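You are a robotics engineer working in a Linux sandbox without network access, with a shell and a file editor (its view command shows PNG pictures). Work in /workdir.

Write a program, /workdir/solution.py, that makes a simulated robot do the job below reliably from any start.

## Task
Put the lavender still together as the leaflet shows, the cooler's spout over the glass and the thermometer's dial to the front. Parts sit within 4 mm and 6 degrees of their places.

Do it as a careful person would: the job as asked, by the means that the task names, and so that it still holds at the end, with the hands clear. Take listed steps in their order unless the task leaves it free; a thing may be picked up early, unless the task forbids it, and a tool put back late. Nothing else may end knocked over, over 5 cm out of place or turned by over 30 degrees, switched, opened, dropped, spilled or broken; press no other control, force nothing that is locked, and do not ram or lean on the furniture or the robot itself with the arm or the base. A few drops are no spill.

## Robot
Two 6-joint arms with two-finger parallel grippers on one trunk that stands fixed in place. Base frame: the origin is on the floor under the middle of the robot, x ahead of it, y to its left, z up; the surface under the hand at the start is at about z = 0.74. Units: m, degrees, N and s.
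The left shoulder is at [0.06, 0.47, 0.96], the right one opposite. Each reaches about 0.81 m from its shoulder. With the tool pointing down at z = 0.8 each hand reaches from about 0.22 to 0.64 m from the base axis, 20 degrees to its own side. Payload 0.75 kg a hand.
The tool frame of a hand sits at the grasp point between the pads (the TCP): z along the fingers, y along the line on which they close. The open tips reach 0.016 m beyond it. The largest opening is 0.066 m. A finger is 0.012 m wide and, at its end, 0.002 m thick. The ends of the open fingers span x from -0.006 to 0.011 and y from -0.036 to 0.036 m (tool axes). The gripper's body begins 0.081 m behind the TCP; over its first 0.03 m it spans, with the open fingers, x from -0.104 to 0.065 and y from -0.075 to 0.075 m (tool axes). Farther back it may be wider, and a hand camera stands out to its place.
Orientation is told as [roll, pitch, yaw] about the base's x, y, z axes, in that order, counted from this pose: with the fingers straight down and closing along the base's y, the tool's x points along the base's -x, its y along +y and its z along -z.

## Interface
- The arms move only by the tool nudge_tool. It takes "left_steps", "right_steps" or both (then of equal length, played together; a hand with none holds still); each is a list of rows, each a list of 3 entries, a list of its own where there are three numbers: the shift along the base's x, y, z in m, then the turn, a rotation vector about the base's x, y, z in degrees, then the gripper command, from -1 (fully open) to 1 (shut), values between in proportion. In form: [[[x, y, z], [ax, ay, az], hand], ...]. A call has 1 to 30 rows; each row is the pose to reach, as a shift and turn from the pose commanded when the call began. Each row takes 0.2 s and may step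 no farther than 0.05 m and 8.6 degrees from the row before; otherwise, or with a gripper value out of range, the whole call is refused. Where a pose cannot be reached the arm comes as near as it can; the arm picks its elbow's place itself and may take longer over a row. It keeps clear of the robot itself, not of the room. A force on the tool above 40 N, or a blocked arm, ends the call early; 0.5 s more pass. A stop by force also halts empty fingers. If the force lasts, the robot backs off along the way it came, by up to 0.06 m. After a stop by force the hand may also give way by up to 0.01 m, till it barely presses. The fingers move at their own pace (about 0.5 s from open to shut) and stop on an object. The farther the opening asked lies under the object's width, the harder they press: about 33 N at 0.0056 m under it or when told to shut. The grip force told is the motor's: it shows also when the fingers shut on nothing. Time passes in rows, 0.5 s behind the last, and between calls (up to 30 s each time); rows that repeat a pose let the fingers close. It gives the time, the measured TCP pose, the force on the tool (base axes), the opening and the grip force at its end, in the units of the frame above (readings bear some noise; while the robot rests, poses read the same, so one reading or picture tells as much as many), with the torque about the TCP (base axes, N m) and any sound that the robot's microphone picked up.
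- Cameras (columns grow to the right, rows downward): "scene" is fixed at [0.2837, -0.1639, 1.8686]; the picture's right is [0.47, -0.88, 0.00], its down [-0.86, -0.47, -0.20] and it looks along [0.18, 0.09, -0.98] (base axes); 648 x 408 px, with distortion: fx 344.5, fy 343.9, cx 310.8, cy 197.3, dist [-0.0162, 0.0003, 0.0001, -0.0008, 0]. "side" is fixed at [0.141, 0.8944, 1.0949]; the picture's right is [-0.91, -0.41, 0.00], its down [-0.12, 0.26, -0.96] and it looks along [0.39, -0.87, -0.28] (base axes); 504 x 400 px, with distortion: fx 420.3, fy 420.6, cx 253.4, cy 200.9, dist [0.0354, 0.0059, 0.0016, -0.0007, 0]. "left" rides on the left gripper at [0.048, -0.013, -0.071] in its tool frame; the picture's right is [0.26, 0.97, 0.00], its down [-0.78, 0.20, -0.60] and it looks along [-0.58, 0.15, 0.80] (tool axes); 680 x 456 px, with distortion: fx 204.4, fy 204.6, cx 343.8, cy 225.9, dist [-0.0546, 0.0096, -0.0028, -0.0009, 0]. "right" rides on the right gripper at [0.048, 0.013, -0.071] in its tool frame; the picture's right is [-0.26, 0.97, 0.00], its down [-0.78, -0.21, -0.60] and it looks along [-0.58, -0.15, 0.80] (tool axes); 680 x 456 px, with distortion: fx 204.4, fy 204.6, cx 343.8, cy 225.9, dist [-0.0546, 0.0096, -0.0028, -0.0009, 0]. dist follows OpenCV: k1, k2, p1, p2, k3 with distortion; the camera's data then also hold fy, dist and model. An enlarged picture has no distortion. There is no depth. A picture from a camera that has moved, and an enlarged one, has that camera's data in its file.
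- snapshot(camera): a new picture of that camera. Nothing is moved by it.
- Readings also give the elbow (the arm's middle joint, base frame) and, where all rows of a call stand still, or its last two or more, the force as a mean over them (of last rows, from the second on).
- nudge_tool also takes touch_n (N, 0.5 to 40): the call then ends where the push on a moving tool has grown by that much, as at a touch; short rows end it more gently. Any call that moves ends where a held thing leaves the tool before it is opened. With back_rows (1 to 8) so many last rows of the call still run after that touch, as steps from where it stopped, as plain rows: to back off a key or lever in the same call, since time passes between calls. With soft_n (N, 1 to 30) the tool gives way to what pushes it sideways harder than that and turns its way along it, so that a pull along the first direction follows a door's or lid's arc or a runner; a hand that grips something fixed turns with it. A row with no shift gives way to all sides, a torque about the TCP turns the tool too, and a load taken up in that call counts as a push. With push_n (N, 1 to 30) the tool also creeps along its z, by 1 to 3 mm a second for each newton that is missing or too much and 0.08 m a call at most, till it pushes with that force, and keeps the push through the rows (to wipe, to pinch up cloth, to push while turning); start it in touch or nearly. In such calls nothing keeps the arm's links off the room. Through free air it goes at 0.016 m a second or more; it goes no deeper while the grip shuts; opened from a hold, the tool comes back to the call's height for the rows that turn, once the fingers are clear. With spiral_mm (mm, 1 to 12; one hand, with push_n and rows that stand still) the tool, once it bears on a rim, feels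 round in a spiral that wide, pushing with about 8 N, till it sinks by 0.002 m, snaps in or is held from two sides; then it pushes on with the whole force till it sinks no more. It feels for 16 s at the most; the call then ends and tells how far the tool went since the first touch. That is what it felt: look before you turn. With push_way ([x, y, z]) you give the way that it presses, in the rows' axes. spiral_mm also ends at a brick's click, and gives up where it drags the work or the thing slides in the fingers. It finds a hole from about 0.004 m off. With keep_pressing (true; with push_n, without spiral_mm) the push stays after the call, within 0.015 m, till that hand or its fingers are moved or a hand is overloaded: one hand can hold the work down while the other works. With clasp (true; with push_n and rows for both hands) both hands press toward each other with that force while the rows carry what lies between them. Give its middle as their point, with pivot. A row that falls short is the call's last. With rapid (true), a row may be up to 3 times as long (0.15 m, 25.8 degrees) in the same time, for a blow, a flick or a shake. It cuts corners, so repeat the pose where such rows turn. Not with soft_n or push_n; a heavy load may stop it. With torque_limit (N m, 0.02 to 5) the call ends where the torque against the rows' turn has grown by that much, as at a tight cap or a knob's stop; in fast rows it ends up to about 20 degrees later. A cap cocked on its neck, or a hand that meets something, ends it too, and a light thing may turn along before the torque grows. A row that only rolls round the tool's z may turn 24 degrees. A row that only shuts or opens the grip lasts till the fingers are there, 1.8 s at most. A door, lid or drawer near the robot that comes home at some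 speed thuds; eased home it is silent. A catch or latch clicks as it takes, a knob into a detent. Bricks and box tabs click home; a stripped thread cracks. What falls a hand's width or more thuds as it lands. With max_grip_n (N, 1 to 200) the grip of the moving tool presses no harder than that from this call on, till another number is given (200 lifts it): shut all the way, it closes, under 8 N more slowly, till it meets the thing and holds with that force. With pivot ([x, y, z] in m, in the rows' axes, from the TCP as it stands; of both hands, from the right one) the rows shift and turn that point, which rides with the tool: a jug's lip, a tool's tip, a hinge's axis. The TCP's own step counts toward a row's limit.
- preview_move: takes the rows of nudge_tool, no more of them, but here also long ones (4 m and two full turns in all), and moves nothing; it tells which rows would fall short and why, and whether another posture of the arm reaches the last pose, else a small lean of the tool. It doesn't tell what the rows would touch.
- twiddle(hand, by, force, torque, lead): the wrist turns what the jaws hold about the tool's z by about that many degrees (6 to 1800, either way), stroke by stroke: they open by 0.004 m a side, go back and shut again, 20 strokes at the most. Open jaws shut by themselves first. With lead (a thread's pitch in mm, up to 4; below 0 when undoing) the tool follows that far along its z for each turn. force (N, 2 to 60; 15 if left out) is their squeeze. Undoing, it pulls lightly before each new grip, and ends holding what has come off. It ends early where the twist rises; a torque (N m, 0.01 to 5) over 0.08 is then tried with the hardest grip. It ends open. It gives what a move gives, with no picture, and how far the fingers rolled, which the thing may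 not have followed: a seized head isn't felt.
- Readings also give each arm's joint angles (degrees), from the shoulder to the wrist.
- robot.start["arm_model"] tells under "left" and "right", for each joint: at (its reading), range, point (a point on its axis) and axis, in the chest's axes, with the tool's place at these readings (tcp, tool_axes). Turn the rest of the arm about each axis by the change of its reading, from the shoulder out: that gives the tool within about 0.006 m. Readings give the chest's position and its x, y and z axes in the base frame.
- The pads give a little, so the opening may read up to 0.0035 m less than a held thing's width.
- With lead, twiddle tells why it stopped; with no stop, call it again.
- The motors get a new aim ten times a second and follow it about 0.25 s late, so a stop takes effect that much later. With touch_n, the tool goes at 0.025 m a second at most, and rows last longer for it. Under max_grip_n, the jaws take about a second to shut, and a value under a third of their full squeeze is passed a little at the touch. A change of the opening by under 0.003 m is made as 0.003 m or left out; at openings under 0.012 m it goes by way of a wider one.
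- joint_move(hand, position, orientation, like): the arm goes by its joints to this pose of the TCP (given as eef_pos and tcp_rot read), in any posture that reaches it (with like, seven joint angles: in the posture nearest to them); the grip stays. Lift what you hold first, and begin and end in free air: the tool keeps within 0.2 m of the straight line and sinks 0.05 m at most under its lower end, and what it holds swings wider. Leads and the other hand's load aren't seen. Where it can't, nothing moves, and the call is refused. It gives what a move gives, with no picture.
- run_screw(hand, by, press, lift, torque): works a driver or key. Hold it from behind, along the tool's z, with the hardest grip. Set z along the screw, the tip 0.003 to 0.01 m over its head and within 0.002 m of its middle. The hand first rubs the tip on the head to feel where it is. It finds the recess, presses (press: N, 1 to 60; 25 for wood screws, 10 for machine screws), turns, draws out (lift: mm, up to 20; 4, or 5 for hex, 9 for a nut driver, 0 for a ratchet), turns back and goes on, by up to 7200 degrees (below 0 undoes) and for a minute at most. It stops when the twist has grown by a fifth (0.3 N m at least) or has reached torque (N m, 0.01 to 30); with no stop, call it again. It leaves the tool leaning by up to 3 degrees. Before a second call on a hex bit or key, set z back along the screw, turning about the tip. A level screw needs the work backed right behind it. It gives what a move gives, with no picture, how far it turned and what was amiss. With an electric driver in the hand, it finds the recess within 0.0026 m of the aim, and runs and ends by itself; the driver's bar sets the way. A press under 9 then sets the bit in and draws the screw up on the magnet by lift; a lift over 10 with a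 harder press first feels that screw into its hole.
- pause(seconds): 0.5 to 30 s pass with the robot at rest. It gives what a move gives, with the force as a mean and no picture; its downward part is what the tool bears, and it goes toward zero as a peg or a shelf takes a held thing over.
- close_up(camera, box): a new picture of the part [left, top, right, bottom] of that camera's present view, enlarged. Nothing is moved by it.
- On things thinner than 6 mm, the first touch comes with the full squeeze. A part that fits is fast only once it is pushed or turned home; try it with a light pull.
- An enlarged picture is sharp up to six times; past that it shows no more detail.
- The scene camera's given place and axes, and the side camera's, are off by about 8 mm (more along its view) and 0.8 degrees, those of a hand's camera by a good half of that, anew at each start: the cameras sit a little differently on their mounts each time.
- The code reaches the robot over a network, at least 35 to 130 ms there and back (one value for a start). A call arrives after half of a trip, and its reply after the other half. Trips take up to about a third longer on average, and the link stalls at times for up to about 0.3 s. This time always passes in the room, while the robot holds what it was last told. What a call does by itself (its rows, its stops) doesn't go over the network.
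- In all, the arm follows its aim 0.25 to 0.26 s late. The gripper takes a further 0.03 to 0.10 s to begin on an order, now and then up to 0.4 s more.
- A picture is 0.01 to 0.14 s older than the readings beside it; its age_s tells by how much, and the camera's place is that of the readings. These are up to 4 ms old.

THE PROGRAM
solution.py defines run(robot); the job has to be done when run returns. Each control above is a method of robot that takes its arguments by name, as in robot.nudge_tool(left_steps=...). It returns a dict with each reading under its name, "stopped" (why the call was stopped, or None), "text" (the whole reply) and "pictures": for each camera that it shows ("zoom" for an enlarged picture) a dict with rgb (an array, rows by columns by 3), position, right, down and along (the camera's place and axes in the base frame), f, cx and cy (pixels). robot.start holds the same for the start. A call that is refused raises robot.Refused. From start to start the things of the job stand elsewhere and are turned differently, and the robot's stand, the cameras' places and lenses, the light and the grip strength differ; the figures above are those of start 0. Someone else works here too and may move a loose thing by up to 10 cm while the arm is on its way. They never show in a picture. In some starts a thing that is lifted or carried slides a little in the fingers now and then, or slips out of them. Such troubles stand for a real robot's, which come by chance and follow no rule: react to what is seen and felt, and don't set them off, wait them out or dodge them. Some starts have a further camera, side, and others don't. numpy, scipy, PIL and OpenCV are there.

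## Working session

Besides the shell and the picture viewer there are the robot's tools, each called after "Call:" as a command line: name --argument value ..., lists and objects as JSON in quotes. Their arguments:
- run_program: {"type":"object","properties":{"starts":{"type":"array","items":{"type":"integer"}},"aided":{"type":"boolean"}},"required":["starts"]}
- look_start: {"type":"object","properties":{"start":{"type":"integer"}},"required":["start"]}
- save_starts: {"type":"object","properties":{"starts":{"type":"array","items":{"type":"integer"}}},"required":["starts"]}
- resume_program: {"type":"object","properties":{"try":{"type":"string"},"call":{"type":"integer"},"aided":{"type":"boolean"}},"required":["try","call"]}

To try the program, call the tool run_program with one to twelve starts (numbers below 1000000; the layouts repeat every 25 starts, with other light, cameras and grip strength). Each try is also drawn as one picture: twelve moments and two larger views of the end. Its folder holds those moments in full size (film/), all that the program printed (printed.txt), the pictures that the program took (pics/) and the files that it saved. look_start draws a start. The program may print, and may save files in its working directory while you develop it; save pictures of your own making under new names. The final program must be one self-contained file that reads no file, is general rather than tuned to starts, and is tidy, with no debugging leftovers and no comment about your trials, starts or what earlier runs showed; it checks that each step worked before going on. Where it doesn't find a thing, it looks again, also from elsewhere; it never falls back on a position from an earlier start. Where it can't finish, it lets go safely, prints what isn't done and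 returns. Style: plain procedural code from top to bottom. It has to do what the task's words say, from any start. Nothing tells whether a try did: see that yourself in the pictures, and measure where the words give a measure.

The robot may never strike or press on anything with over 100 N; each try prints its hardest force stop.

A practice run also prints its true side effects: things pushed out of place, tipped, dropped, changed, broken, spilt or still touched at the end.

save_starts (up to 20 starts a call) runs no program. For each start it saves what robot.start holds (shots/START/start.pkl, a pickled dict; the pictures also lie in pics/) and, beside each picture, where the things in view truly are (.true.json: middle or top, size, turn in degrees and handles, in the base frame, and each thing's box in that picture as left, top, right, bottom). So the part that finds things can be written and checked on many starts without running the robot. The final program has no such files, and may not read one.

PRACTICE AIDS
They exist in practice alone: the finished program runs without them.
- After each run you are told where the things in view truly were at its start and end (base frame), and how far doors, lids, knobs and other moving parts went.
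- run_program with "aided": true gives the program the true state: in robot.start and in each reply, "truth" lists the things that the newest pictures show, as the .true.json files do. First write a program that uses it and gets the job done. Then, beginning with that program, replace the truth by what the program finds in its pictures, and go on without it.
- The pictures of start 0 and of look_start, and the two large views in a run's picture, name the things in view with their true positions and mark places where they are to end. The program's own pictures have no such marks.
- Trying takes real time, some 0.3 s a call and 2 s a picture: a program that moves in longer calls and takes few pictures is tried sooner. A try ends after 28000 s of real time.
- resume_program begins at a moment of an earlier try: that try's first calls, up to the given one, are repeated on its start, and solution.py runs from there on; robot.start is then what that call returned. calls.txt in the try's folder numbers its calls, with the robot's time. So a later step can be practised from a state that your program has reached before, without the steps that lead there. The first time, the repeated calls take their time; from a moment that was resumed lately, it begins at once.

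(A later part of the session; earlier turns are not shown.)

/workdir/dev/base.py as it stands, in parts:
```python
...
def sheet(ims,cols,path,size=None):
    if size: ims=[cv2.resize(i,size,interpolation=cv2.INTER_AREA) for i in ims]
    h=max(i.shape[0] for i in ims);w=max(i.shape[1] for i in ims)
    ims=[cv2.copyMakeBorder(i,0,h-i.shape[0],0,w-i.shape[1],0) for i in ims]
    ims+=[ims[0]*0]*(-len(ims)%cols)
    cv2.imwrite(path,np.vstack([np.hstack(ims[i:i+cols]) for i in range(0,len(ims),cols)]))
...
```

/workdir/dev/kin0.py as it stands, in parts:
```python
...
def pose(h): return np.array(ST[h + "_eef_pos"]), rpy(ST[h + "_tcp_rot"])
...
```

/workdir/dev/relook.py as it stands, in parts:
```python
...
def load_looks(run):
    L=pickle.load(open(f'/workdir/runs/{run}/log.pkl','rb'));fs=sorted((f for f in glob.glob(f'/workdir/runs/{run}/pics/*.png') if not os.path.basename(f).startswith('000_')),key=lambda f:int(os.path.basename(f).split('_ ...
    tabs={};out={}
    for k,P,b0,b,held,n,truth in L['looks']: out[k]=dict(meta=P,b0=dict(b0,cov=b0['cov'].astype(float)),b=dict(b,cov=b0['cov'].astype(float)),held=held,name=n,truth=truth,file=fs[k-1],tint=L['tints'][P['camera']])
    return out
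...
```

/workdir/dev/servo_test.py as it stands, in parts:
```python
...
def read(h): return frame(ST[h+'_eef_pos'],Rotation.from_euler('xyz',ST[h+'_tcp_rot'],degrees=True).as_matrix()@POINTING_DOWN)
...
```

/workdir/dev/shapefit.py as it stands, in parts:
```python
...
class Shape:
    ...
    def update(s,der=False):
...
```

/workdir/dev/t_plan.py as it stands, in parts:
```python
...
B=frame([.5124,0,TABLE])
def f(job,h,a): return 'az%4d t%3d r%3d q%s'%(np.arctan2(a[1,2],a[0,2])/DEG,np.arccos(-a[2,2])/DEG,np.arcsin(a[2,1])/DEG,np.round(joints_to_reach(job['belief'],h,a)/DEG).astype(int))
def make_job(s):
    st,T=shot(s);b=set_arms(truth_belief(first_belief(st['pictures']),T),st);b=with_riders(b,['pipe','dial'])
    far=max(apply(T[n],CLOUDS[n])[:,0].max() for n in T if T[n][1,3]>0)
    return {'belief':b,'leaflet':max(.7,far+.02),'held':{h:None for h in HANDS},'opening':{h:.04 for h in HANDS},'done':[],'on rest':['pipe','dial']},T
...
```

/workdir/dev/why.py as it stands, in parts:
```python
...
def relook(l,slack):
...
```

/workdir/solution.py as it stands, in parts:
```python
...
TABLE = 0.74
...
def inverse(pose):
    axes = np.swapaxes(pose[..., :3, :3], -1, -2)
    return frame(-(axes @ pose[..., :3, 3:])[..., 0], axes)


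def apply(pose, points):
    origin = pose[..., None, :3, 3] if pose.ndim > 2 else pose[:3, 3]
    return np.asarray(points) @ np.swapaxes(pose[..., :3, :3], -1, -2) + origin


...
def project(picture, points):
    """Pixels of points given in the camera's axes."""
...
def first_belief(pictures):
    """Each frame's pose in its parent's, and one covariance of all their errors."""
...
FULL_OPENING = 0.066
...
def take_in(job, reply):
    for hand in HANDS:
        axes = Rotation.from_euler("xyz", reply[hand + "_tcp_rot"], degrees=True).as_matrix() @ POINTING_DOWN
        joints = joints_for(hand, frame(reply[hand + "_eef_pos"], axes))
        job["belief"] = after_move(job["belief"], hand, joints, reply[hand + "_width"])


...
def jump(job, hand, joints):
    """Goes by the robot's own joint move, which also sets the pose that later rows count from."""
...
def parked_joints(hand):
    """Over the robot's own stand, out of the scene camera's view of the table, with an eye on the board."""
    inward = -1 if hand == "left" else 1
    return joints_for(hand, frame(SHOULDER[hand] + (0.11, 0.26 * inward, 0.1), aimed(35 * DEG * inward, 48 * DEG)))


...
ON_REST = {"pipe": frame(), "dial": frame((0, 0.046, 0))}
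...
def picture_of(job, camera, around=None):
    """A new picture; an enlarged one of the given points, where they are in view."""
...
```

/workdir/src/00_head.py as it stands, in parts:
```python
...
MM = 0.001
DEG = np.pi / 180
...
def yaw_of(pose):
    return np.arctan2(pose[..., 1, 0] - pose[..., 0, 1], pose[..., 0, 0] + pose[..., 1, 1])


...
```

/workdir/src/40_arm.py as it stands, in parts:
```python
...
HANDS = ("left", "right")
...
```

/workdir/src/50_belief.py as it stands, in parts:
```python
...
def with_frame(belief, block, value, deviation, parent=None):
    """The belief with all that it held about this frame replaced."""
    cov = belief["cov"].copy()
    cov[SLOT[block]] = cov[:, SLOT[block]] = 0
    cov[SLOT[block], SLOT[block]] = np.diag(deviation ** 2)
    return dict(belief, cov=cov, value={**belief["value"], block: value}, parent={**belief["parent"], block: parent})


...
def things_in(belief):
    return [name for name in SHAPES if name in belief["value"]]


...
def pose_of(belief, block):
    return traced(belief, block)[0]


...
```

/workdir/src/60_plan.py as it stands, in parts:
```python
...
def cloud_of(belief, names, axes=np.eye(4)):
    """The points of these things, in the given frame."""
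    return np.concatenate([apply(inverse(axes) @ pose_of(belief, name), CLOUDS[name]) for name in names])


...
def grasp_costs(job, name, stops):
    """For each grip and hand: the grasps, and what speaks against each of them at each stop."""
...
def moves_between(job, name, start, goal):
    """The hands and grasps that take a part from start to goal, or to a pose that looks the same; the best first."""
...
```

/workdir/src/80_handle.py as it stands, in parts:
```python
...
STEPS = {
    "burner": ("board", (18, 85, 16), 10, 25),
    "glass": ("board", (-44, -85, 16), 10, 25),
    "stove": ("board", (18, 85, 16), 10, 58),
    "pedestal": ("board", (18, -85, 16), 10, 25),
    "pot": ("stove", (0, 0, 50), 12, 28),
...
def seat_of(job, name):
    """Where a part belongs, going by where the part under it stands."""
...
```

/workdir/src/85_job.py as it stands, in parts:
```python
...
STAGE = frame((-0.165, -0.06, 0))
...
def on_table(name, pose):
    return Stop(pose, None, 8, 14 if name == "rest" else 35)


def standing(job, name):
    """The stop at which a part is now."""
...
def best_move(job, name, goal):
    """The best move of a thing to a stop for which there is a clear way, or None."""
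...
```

```bash
cd /workdir; grep -n "MISHAP" runs/020_start38/log.txt | head -3; cat > dev/dbg38.py <<'E'
exec(open('/workdir/dev/relook.py').read().split("\nif __name__")[0])
L=load_looks('020_start38');l=L[max(L)];b=l['b']
for n in things_in(b): print(n,pose_of(b,n)[:3,3],yaw_of(pose_of(b,n))/DEG)
clouds=[cloud_of(b,[n]) for n in things_in(b)]
job={'belief':b,'leaflet':0.7,'opening':dict.fromkeys(HANDS,0.066),'done':list(STEPS)[:10],'held':dict.fromkeys(HANDS),'on rest':['pipe','dial']}
for lf in (0.7,0.75):
    job['leaflet']=lf
    mv=moves_between(job,'pipe',standing(job,'pipe'),seat_of(job,'pipe'))
    print(len(mv),[(m.hand,round(m.cost,1)) for m in mv[:10]])
for hand,grip,grasps,alike,c in grasp_costs(job,'pipe',(standing(job,'pipe'),seat_of(job,'pipe'))):
    print(hand,np.isfinite(c).sum((1,2)),c.min((1,2)),np.isfinite(c.sum(0)).sum())
print(best_move(job,'pipe',seat_of(job,'pipe')))
E
python3 dev/dbg38.py; cat dev/t_plan.py
```

```text
546:   MISHAP 388 there is no way to move the pipe
554:   MISHAP 393 there is no way to move the pipe
559:   MISHAP 394 there is no way to move the pipe
board [ 0.51 -0.01  0.74] -0.08635704987227201
rest [ 0.72 -0.3   0.74] -165.1545506766174
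burner [0.53 0.08 0.76] -50.289668422485256
glass [ 0.46 -0.09  0.76] 10.127407771888322
stove [0.53 0.08 0.76] 60.613169685963264
pedestal [ 0.53 -0.09  0.76] 9.894494023120926
pot [0.53 0.08 0.81] -0.15931485961051858
bucket [ 0.52 -0.09  0.83] -0.40359803451637427
column [0.53 0.08 0.89] 0.13920298954235583
coil [ 0.52 -0.09  0.84] 0.6471684714462909
sieve [0.53 0.08 0.9 ] 59.9838232662764
dome [0.53 0.08 0.93] 0.13139862730082125
pipe [ 0.72 -0.3   0.74] -165.3033639761307
dial [ 0.73 -0.35  0.74] -160.0116813778849
0 []
0 []
left [ 0 77] [ inf 0.53] 0
right [84 78] [0.92 0.64] 0
None
exec(open('dev/t_fit.py').read().split("if __name__")[0])
B=frame([.5124,0,TABLE])
def f(job,h,a): return 'az%4d t%3d r%3d q%s'%(np.arctan2(a[1,2],a[0,2])/DEG,np.arccos(-a[2,2])/DEG,np.arcsin(a[2,1])/DEG,np.round(joints_to_reach(job['belief'],h,a)/DEG).astype(int))
def make_job(s):
    st,T=shot(s);b=set_arms(truth_belief(first_belief(st['pictures']),T),st);b=with_riders(b,['pipe','dial'])
    far=max(apply(T[n],CLOUDS[n])[:,0].max() for n in T if T[n][1,3]>0)
    return {'belief':b,'leaflet':max(.7,far+.02),'held':{h:None for h in HANDS},'opening':{h:.04 for h in HANDS},'done':[],'on rest':['pipe','dial']},T
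def show(job,s,n,m,quiet=False):
    if m is None: print(s,n,'NONE');return False
    if not quiet or m.cost>float(os.environ.get("C",3.3)) or not m.goal.support: print(s,'%-8s'%n,m.hand[0],'%.1f'%m.cost,f(job,m.hand,m.start.pose@m.grasp),'->',f(job,m.hand,m.goal.pose@m.grasp),m.goal.support or (m.goal.pose[:3,3]/MM).round(),'up %.1f yaw %.0f'%(m.goal.pose[2,2],yaw_of(m.goal.pose)/DEG),flush=True)
    job['belief']=with_frame(job['belief'],n,m.goal.pose,np.zeros(6));return True
if __name__=='__main__':
  for s in [int(a) for a in sys.argv[1:]]:
    job,T=make_job(s)
    for n in STEPS:
        if n=='dial': show(job,s,'rest',best_move(job,'rest',on_table('rest',B@STAGE)))
        for k in range(4):
            if is_seated(job,n) or not show(job,s,n,next_move(job,n),k==0): break
        job['done'].append(n)
    show(job,s,'rest',best_move(job,'rest',on_table('rest',T['rest'])))
```

```bash
cd /workdir; cat > dev/t_pipe.py <<'E'
exec(open('dev/t_plan.py').read().split("\nif __name__")[0])
def assembled(s,upto):
    job,T=make_job(s)
    for n in list(STEPS)[:upto]:
        job['belief']=with_frame(job['belief'],n,seat_of(job,n).pose,np.zeros(6));job['done'].append(n)
    return job,T
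if __name__=='__main__':
  for s in range(25):
    job,T=assembled(s,10)
    mv=moves_between(job,'pipe',standing(job,'pipe'),seat_of(job,'pipe'))
    m=mv[0] if mv else None
    st=on_table('rest',B@STAGE);mr=moves_between(job,'rest',standing(job,'rest'),st)
    r=mr[0] if mr else None
    print(s,(T['rest'][:2,3]/MM).round(),'%4.0f'%(yaw_of(T['rest'])/DEG),len(mv),m and '%s %.1f %s -> %s'%(m.hand,m.cost,f(job,m.hand,m.start.pose@m.grasp)[:17],f(job,m.hand,m.goal.pose@m.grasp)[:17]),'| rest+pipe',r and '%s %.1f %s -> %s'%(r.hand,r.cost,f(job,r.hand,r.start.pose@r.grasp)[:17],f(job,r.hand,r.goal.pose@r.grasp)[:17]),flush=True)
E
python3 dev/t_pipe.py
```

```text
0 [ 680. -289.]   -8 12 right 2.3 az  44 t 54 r 40  -> az  52 t 54 r 40  | rest+pipe right 1.4 az -18 t 35 r  0  -> az -10 t 35 r  0 
1 [ 754. -255.]  -22 12 right 2.2 az -11 t 70 r-70  -> az  10 t 70 r-70  | rest+pipe right 4.9 az  -2 t 59 r  0  -> az  19 t 59 r  0 
2 [ 709. -289.]   -9 12 right 2.3 az  43 t 54 r 40  -> az  52 t 54 r 40  | rest+pipe right 1.7 az  -9 t 40 r  0  -> az   0 t 40 r  0 
3 [ 728. -222.]   30 12 right 3.9 az  40 t 80 r-79  -> az  10 t 80 r-79  | rest+pipe right 2.5 az  19 t 45 r  0  -> az -10 t 45 r  0 
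4 [ 684. -227.]   24 12 right 3.1 az  49 t 52 r 50  -> az  25 t 52 r 50  | rest+pipe right 1.4 az  13 t 35 r  0  -> az -10 t 35 r  0 
5 [ 683. -169.]    3 12 right 2.4 az  55 t 54 r 40  -> az  52 t 54 r 40  | rest+pipe right 2.5 az   3 t 40 r  0  -> az   0 t 40 r  0 
6 [ 709. -172.]  -13 12 right 2.8 az  39 t 54 r 40  -> az  52 t 54 r 40  | rest+pipe right 4.6 az  -3 t 50 r  0  -> az  10 t 50 r  0 
7 [ 665. -182.]   -5 12 right 2.5 az  47 t 54 r 40  -> az  52 t 54 r 40  | rest+pipe right 2.5 az  -4 t 40 r  0  -> az   0 t 40 r  0 
8 [ 738. -177.]    5 12 right 2.8 az  42 t 56 r-50  -> az  37 t 56 r-50  | rest+pipe right 4.7 az  15 t 54 r  0  -> az  10 t 54 r  0 
9 [ 686. -141.]  -20 12 right 3.3 az   5 t 52 r-50  -> az  25 t 52 r-50  | rest+pipe None
10 [ 689. -170.]   -4 12 right 2.4 az  48 t 54 r 40  -> az  52 t 54 r 40  | rest+pipe right 3.5 az  -4 t 45 r  0  -> az   0 t 45 r  0 
11 [ 695. -236.]   26 12 right 3.4 az  36 t 80 r-79  -> az  10 t 80 r-79  | rest+pipe right 1.5 az  15 t 35 r  0  -> az -10 t 35 r  0 
12 [ 647. -203.]    1 12 right 2.3 az  53 t 54 r 40  -> az  52 t 54 r 40  | rest+pipe right 1.7 az  -9 t 35 r  0  -> az -10 t 35 r  0 
13 [ 690. -167.]   15 12 right 2.5 az  52 t 56 r 50  -> az  37 t 56 r 50  | rest+pipe right 2.2 az  14 t 40 r  0  -> az   0 t 40 r  0 
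14 [ 652. -288.]    9 12 right 2.2 az  61 t 54 r 40  -> az  52 t 54 r 40  | rest+pipe right 1.1 az -10 t 25 r  0  -> az -19 t 25 r  0 
15 [ 715. -187.]    1 12 right 2.6 az  53 t 54 r 40  -> az  52 t 54 r 40  | rest+pipe right 3.1 az  11 t 50 r  0  -> az  10 t 50 r  0 
16 [ 691. -264.]   -4 12 right 2.3 az  48 t 54 r 40  -> az  52 t 54 r 40  | rest+pipe right 1.6 az  -4 t 40 r  0  -> az   0 t 40 r  0 
17 [ 664. -160.]    7 12 right 2.3 az  59 t 54 r 40  -> az  52 t 54 r 40  | rest+pipe right 7.3 az  -3 t 35 r  0  -> az -10 t 35 r  0 
18 [ 719. -218.]   31 12 right 3.8 az  41 t 80 r-79  -> az  10 t 80 r-79  | rest+pipe right 2.3 az  20 t 45 r  0  -> az -10 t 45 r  0 
19 [ 701. -204.]   29 12 right 3.5 az  39 t 80 r-79  -> az  10 t 80 r-79  | rest+pipe right 1.9 az  19 t 40 r  0  -> az -10 t 40 r  0 
20 [ 697. -223.]   21 12 right 3.1 az  46 t 52 r 50  -> az  25 t 52 r 50  | rest+pipe right 1.7 az  10 t 40 r  0  -> az -10 t 40 r  0 
21 [ 733. -207.]  -13 12 right 2.5 az  -2 t 70 r-70  -> az  10 t 70 r-70  | rest+pipe right 4.3 az  -3 t 54 r  0  -> az  10 t 54 r  0 
22 [ 755. -188.]   19 12 right 4.5 az  29 t 80 r-79  -> az  10 t 80 r-79  | rest+pipe right 6.0 az   8 t 59 r  0  -> az -10 t 59 r  0 
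23 [ 687. -270.]   11 12 right 2.3 az  48 t 56 r 50  -> az  37 t 56 r 50  | rest+pipe right 1.3 az   0 t 35 r  0  -> az -10 t 35 r  0 
24 [ 722. -287.]  -20 12 right 2.4 az  -9 t 70 r-70  -> az  10 t 70 r-70  | rest+pipe right 2.8 az -10 t 50 r  0  -> az  10 t 50 r  0 
```

```bash
cd /workdir; head -16 runs/020_start38/log.txt | cut -c1-170; grep -n "res[0-9]*:" runs/020_start38/log.txt | grep -o "look[0-9]* [a-z]*\|res[0-9:]*\|pip[0-9:]*\|dia[0-9:]*" | tr '\n' ' ' | cut -c1-1500; ls runs/020_start38/pics/*.png | head -14; head -16 runs/020_start31/log.txt | cut -c1-170
```

```text
   find board True board at [487.4  -2.4   0. ] tilt 0.0 yaw -0
   find rest True rest at [ 705.4 -304.4   -0. ] tilt 0.0 yaw -165
   find pot True pot at [430.3 228.2   0. ] tilt 0.0 yaw 83 | est-true [-17.7 -17.8   0. ] foot 0 tilt 0 yaw 83.0
   find bucket True bucket at [ 375.2 -262.4    0. ] tilt 0.0 yaw 19 | est-true [-15.7  -9.9   0.5] foot 0 tilt 0 yaw 19.0
   find dome True dome at [617.9 206.3  -0. ] tilt 0.0 yaw 0 | est-true [-15.1 -13.7  -0.2] foot 0 tilt 0 yaw -25.0
   find stove True stove at [331.2 403.   -0. ] tilt 0.0 yaw 27 | est-true [-11.8 -12.   -0.1] foot 0 tilt 0 yaw -33.0
   find pedestal True pedestal at [ 543.5 -270.9   -0. ] tilt 0.0 yaw -0 | est-true [-16.5 -10.9   0.5] foot 0 tilt 0 yaw -20.0
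   find coil True coil at [ 414.8 -379.9    0. ] tilt 0.0 yaw 15 | est-true [-17.2  -8.9   0.5] foot 0 tilt 0 yaw 8.0
   find column True column at [577.7 418.8   0. ] tilt 0.0 yaw -0 | est-true [-13.3 -13.2   0. ] foot 0 tilt 0 yaw -29.0
   find burner True burner at [682.6 400.2  -0. ] tilt 0.0 yaw 0 | est-true [-13.4 -13.8  -0.5] foot 0 tilt 0 yaw 4.0
   find sieve True sieve at [ 561.2 -416.6   -0. ] tilt 0.0 yaw 0 | est-true [-17.8  -9.6  -0.2] foot 0 tilt 0 yaw -33.0
   find glass True glass at [ 570.9 -494.1   -0. ] tilt 0.0 yaw 0 | est-true [-18.1 -10.1  -0.1] foot 0 tilt 0 yaw 0.0
[25 110s] get_to_know right
[34 143s] get_to_know left
[43 168s] free_hands
[43 168s] take_stock
look41 left res3:83 look43 right res32:28 pip9:1 dia23:11 look44 right res34:21 pip14:15 dia23:14 look45 right res40:15 pip21:6 dia25:18 look46 right res11:49 dia9:3 look47 right res11:19 pip12:2 dia16:8 look48 right res11:19 pip14:2 dia16:8 look49 right res17:13 pip17:4 dia27:19 look50 right res22:9 pip18:11 dia37:15 look51 right res10:61 look63 right res40:59 pip91:35 look64 right res36:55 pip100:31 look65 right res45:45 pip109:33 look66 right res8:73 pip91:33 look67 right res68:32 pip48:40 dia3:0 look68 right res70:32 pip48:46 look69 right res59:36 pip29:64 look70 right res50:41 pip21:62 look71 right res134:57 pip49:27 dia19:7 look77 left res13:31 pip34:41 look78 left res11:16 pip38:41 look79 left res18:40 pip41:39 look80 left res21:43 pip44:35 dia1:76 look81 left res39:57 pip49:36 dia4:13 look83 right res69:63 pip82:26 look84 right res69:63 pip84:25 look85 right res68:57 pip89:17 look86 right res70:61 pip86:25 look87 right res170:78 pip95:27 look88 right res168:78 pip83:30 look89 right res171:77 pip86:23 look90 right res172:77 pip85:21 look91 right res156:77 pip92:30 look98 left res1:25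 pip3:37 look101 left res10:57 pip36:34 look105 right res28:33 pip17:22 dia17:19 look106 right res21:40 pip23:20 dia10:9 look107 right res19:40 pip25:16 dia4:16 look108 right res26:32 dia17:14 look109 right res102:58 pip104:35 look110 right res103:57 pip103:35 look111 right res216:75 pip103:26 look112 right res223:74 pip105:27 look113 right res168:74 pip103:27 look115 right res116:63 pip138
runs/020_start38/pics/000_left.png
runs/020_start38/pics/000_right.png
runs/020_start38/pics/000_scene.png
runs/020_start38/pics/000_side.png
runs/020_start38/pics/003_scene.png
runs/020_start38/pics/004_zoom.png
runs/020_start38/pics/006_zoom.png
runs/020_start38/pics/007_zoom.png
runs/020_start38/pics/009_zoom.png
runs/020_start38/pics/010_zoom.png
runs/020_start38/pics/011_zoom.png
runs/020_start38/pics/012_zoom.png
runs/020_start38/pics/013_zoom.png
runs/020_start38/pics/014_zoom.png
   find board True board at [523.4  13.    0. ] tilt 0.0 yaw -0
   find rest True rest at [ 709.3 -166.5    0. ] tilt 0.0 yaw -13
   find pot True pot at [418.3 236.4   0. ] tilt 0.0 yaw 98 | est-true [-0.7  6.4  0. ] foot 0 tilt 0 yaw 99.0
   find bucket True bucket at [ 360.5 -156.5    0. ] tilt 0.0 yaw 84 | est-true [4.4 4.1 0.5] foot 0 tilt 0 yaw 36.0
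   find dome True dome at [635.6 254.2  -0. ] tilt 0.0 yaw -0 | est-true [-0.4  5.3 -0.2] foot 0 tilt 0 yaw 34.0
   find stove False 
   find pedestal True pedestal at [ 551.8 -297.2   -0. ] tilt 0.0 yaw -0 | est-true [-2.2  8.8  0.5] foot 0 tilt 0 yaw -29.0
   find coil True coil at [ 355.7 -332.5    0. ] tilt 0.0 yaw -65 | est-true [-1.3 10.5  0.5] foot 0 tilt 0 yaw 13.0
   find column True column at [579.6 391.4   0. ] tilt 0.0 yaw 0 | est-true [-0.4  7.4  0. ] foot 0 tilt 0 yaw -12.0
   find burner True burner at [660.6 392.2  -0. ] tilt 0.0 yaw -0 | est-true [-0.4  6.2 -0.5] foot 0 tilt 0 yaw 3.0
   find sieve True sieve at [ 483.3 -396.    -0. ] tilt 0.0 yaw -0 | est-true [-2.7  9.  -0.2] foot 0 tilt 0 yaw -18.0
   find glass True glass at [ 590.7 -463.1   -0. ] tilt 0.0 yaw 0 | est-true [-3.3  9.9 -0.1] foot 0 tilt 0 yaw -19.0
[24 129s] get_to_know right
[33 157s] get_to_know left
[42 181s] free_hands
[42 181s] take_stock
```

```bash
cd /workdir; python3 - <<'E'
exec(open('dev/base.py').read())
sheet([cv2.imread(f'runs/020_start38/pics/{k}_zoom.png') for k in ('004','009','010')]+[cv2.imread(f) for f in sorted(glob.glob('runs/020_start31/pics/0[01]*_zoom.png'))[:1]+sorted(glob.glob('runs/020_start31/pics/0[01]*_zoom.png'))[7:9]],2,'v/a.png')
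E
cat dev/t_find.py dev/t_fit.py | head -90
```

```text
exec(open('dev/t_fit.py').read().split("if __name__")[0])
ORDER=['board','rest','pot','bucket','dome','stove','pedestal','coil','column','burner','sieve','glass']
for s in [int(a) for a in sys.argv[1:]]:
    D=pickle.load(open(f'runs/013_start{s}/data.pkl','rb'));T=true_poses({t['name']:t for t in D['truth']});T['board']=frame([.5124,0,TABLE])
    b=first_belief(D['start'])
    for h,k in (('left',1),('right',-1)): b=after_move(b,h,joints_for(h,frame([.15,k*.25,1.15],aimed(-k*70*DEG,0))),.066)
    tab=colour_table(colour_cast(D['full']));Z=[prepare(dict(P,camera='scene'),tab) for P in D['zoom']];P=Z[0]
    for n in ORDER:
        t=time.time();att=[frame(axes=about('z',a*DEG))@frame(-middle_of(n,np.eye(4))*(1,1,0)) for a in range(0,360,10)] if n in('board','rest') else [frame()]
        C=best_places(b,P,n,att);t1=time.time()-t;res=[]
        for sc,pose in C:
            if len(res)==4: break
            if overlaps(b,n,pose) or any(np.abs(pose-r[3]).max()<.025 for r in res): continue
            b2,q=fitted(with_sighting(b,P,n,pose),P,[n]);res.append((q.get(n,(0,0))[1],sc,b2,pose))
        res.sort(key=lambda r:-r[0]-r[1]);b=res[0][2];p=pose_of(b,n);Pz=Z[1 if p[1,3]<-.14 else 3 if p[1,3]>.14 else 2]
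        if n in('pot','bucket','stove','coil'):
            b=fitted(b,Pz,[n])[0];b=loosened(best_turned(b,Pz,n),n,spread(0,(0,0,4)))
        b,q=fitted(b,Pz,[n])
        if n=='rest':
            for m in ('pipe','dial'): b=with_frame(b,m,frame((0,.046*(m=='dial'),0)),spread((.7,.7,.1),(.3,.3,.3 if m=='pipe' else 3)),'rest')
            b,q=fitted(b,Pz,['rest','pipe','dial'])
        p=pose_of(b,n)
        print(s,n,'%.1fs %.1fs'%(t1,time.time()-t),' '.join('%.2f/%.2f'%r[:2] for r in res),'|',{k:(int(v[0]),round(float(v[1]),2)) for k,v in q.items()},(p[:2,3]-T[n][:2,3])/MM if n in T else '', '' if n in ROUND or n not in T else round(wrap(yaw_of(p)-yaw_of(T[n]),2*np.pi/ALIKE_TURNS.get(n,1))/DEG,1),flush=True)
exec(open('dev/base.py').read())
def set_arms(b,st):
    for h in HANDS: b=after_move(b,h,joints_for(h,read_tool(st,h)),st[h+'_width'])
    return b
def truth_belief(b,T,sd=.4):
    for n in T: b=with_frame(b,n,T[n],spread((sd,sd,.1),(.05,.05,0 if n in ROUND else .5)))
    return with_frame(b,'board',frame([.512,0,TABLE]),spread((3,3,.1),(.05,.05,.5)))
if __name__=='__main__':
  for s in (0,10,4):
    truth,OUT=pickle.load(open(f'runs/008_start{s}/data.pkl','rb'));T=true_poses(truth)
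    T0,cams,Q=pickle.load(open(f'dev/loc{s}.pkl','rb'))
    b=first_belief({r['cam']:r['pics'][0][1] for r in OUT});b=truth_belief(b,T);tabs={}
    for i,r in enumerate(OUT):
        c=r['cam'];P=r['pics'][0][1]
        if c not in tabs: tabs[c]=colour_table(colour_cast(P))
        P=prepare(dict(P,camera=c),tabs[c]);b=set_arms(b,r['st']);t=time.time()
        pre=pose_of(b,c+' camera')
        if c in HANDS: b,qf=fitted(b,P,[f'{c} finger {k}' for k in (-1,1)])
        else: qf={}
        b,q=fitted(b,P,things_in(b))
        post=pose_of(b,c+' camera');d=inverse(cams[i])@post;d0=inverse(pre)@post
        print(s,i,c,r['tag'],'%.2fs'%(time.time()-t),'step %.1f %.2f'%(np.linalg.norm(d0[:3,3])/MM,np.linalg.norm(turn_of(d0[:3,:3]))/DEG),'vs loc %.1f %.2f'%(np.linalg.norm(d[:3,3])/MM,np.linalg.norm(turn_of(d[:3,:3]))/DEG),' '.join('%.2f'%v[1] for v in qf.values()),'|',' '.join('%s%d:%d'%(n[:3],v[0],v[1]*100) for n,v in q.items()))
    break
```

View /workdir/v/a.png

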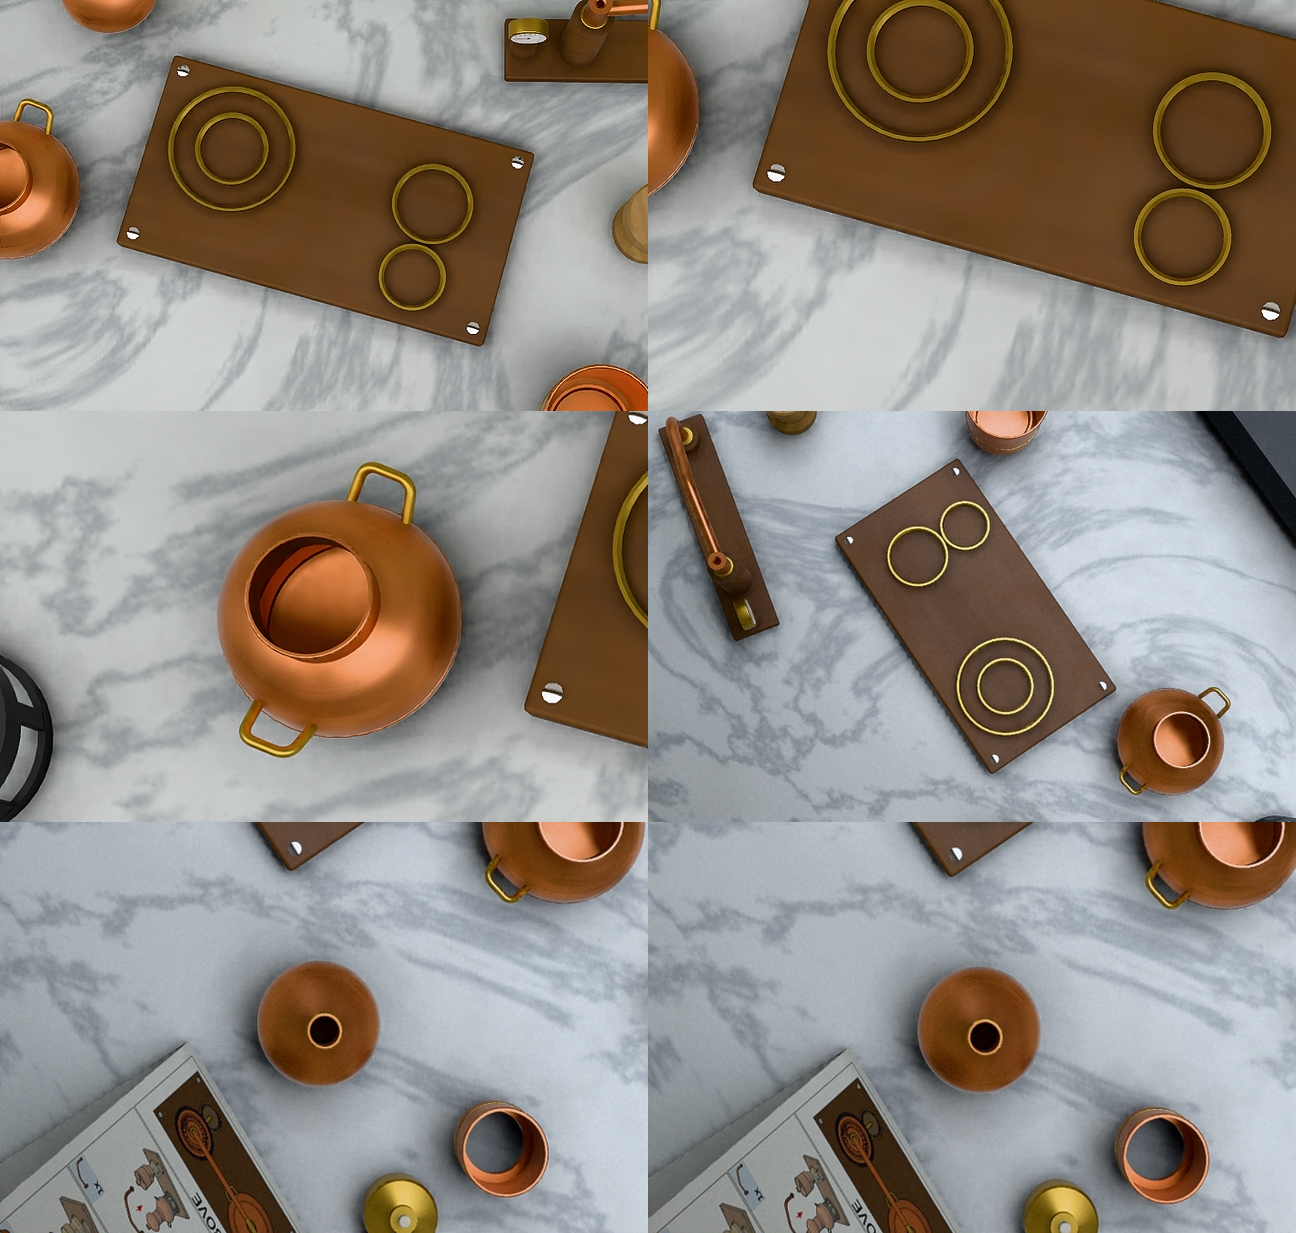

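```bash
cd /workdir; cat runs/020_start38/pics/003_scene.json | head -c 700; echo; head -30 runs/020_start38/calls.txt | cut -c1-150; ls runs/020_start38 runs/020_start38/pics | head -30
```

```text
{"position": [0.322, -0.0948, 1.9009], "right": [0.2679, -0.9635, 0.0], "down": [-0.9533, -0.2651, -0.1447], "along": [0.1394, 0.0388, -0.9895], "f": 412.0, "cx": 310.8, "cy": 197.3, "fy": 411.2, "dist": [-0.0162, 0.0003, 0.0001, -0.0008, 0], "model": "radial", "age_s": 0.049}
1 1.9 s joint_move
2 4.0 s joint_move
3 4.2 s snapshot
4 10.9 s close_up
5 11.1 s close_up
6 17.1 s close_up
7 17.4 s close_up
8 18.1 s close_up
9 18.8 s close_up
10 19.9 s close_up
11 21.1 s close_up
12 22.5 s close_up
13 22.8 s close_up
14 23.2 s close_up
15 24.1 s close_up
16 24.3 s close_up
17 24.9 s close_up
18 26.8 s close_up
19 28.8 s close_up
20 29.0 s close_up
21 29.5 s close_up
22 29.8 s close_up
23 30.2 s close_up
24 30.5 s close_up
25 31.0 s close_up
26 35.1 s nudge_tool
27 35.2 s snapshot
28 40.2 s nudge_tool
29 40.3 s snapshot
30 45.5 s nudge_tool
runs/020_start38:
calls.txt
film
film.png
log.pkl
log.txt
pics
printed.txt
solution.py

runs/020_start38/pics:
000_left.json
000_left.png
000_right.json
000_right.png
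000_scene.json
000_scene.png
000_side.json
000_side.png
003_scene.json
003_scene.png
004_zoom.json
004_zoom.png
006_zoom.json
006_zoom.png
007_zoom.json
007_zoom.png
009_zoom.json
009_zoom.png
010_zoom.json
```

```bash
cd /workdir; cat runs/020_start38/pics/004_zoom.json; echo; cat > dev/collect3.py <<'E'


def run(robot):
    import pickle
    lenses = robot.start["pictures"]
    job = {"robot": robot, "lenses": lenses, "colours": {}, "belief": first_belief(lenses), "leaflet": 0.7,
           "command": {}, "trim": dict.fromkeys(HANDS, np.zeros(6)), "load": dict.fromkeys(HANDS, 0),
           "opening": dict.fromkeys(HANDS, FULL_OPENING), "held": dict.fromkeys(HANDS),
           "on rest": list(ON_REST), "touched": set(), "done": [], "moves": 0}
    take_in(job, robot.start)
    for hand in HANDS:
        jump(job, hand, parked_joints(hand))
    truth = {t['name']: t for t in robot.start['truth']}
    out = {'start': lenses, 'belief': job['belief'], 'tiles': {c: [] for c in ('scene',) + HANDS}, 'full': {}}
    def note(r):
        truth.update({t['name']: t for t in r.get('truth') or []})
        return r['pictures']
    for c in out['tiles']:
        out['full'][c] = note(robot.snapshot(camera=c))[c]
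    lens = lenses['scene']
    pts = np.array([(x, y, TABLE + z) for x in np.arange(0.26, 0.84, 0.02) for y in np.arange(-0.62, 0.62, 0.02) for z in (0, 0.1)])
    px = project(lens, apply(inverse(pose_of(job['belief'], 'scene camera')), pts))
    size = np.array(lens['rgb'].shape[1::-1]); n = 4
    for i in range(n):
        for j in range(n):
            low = (np.array([i, j]) * size / n - 3).clip(0); high = np.minimum((np.array([i, j]) + 1) * size / n + 3, size)
            if ((px > low) & (px < high)).all(1).sum() > 15:
                out['tiles']['scene'].append(note(robot.close_up(camera='scene', box=np.r_[low, high].astype(int).tolist()))['zoom'])
    for name in ('still pot', 'cooler bucket', 'cooling coil'):
        if name in truth:
            c = np.array(truth[name]['centre'])
            around = c + np.array(list(product((-0.095, 0.095), (-0.095, 0.095), (-0.05, 0.05))))
            for hand in HANDS:
                p = picture_of(job, hand, around)
                out['tiles'][hand].append({k: v for k, v in p.items() if k not in ('smooth', 'table', 'maps', 'camera')})
    out['truth'] = truth
    pickle.dump(out, open('data.pkl', 'wb'))
    print(len(out['tiles']['scene']), len(truth))
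E
cat src/*.py dev/collect3.py > solution.py; python3 -m py_compile solution.py; df -h /workdir | tail -1; du -sh runs
```

```text
{"position": [0.322, -0.0948, 1.9009], "right": [0.2679, -0.9635, 0.0], "down": [-0.9533, -0.2651, -0.1447], "along": [0.1394, 0.0388, -0.9895], "f": 1411.0, "cx": 376.4, "cy": 235.6, "age_s": 0.036}
/dev/vda        252G  4.8G   77G   6% /
3.2G	runs
```

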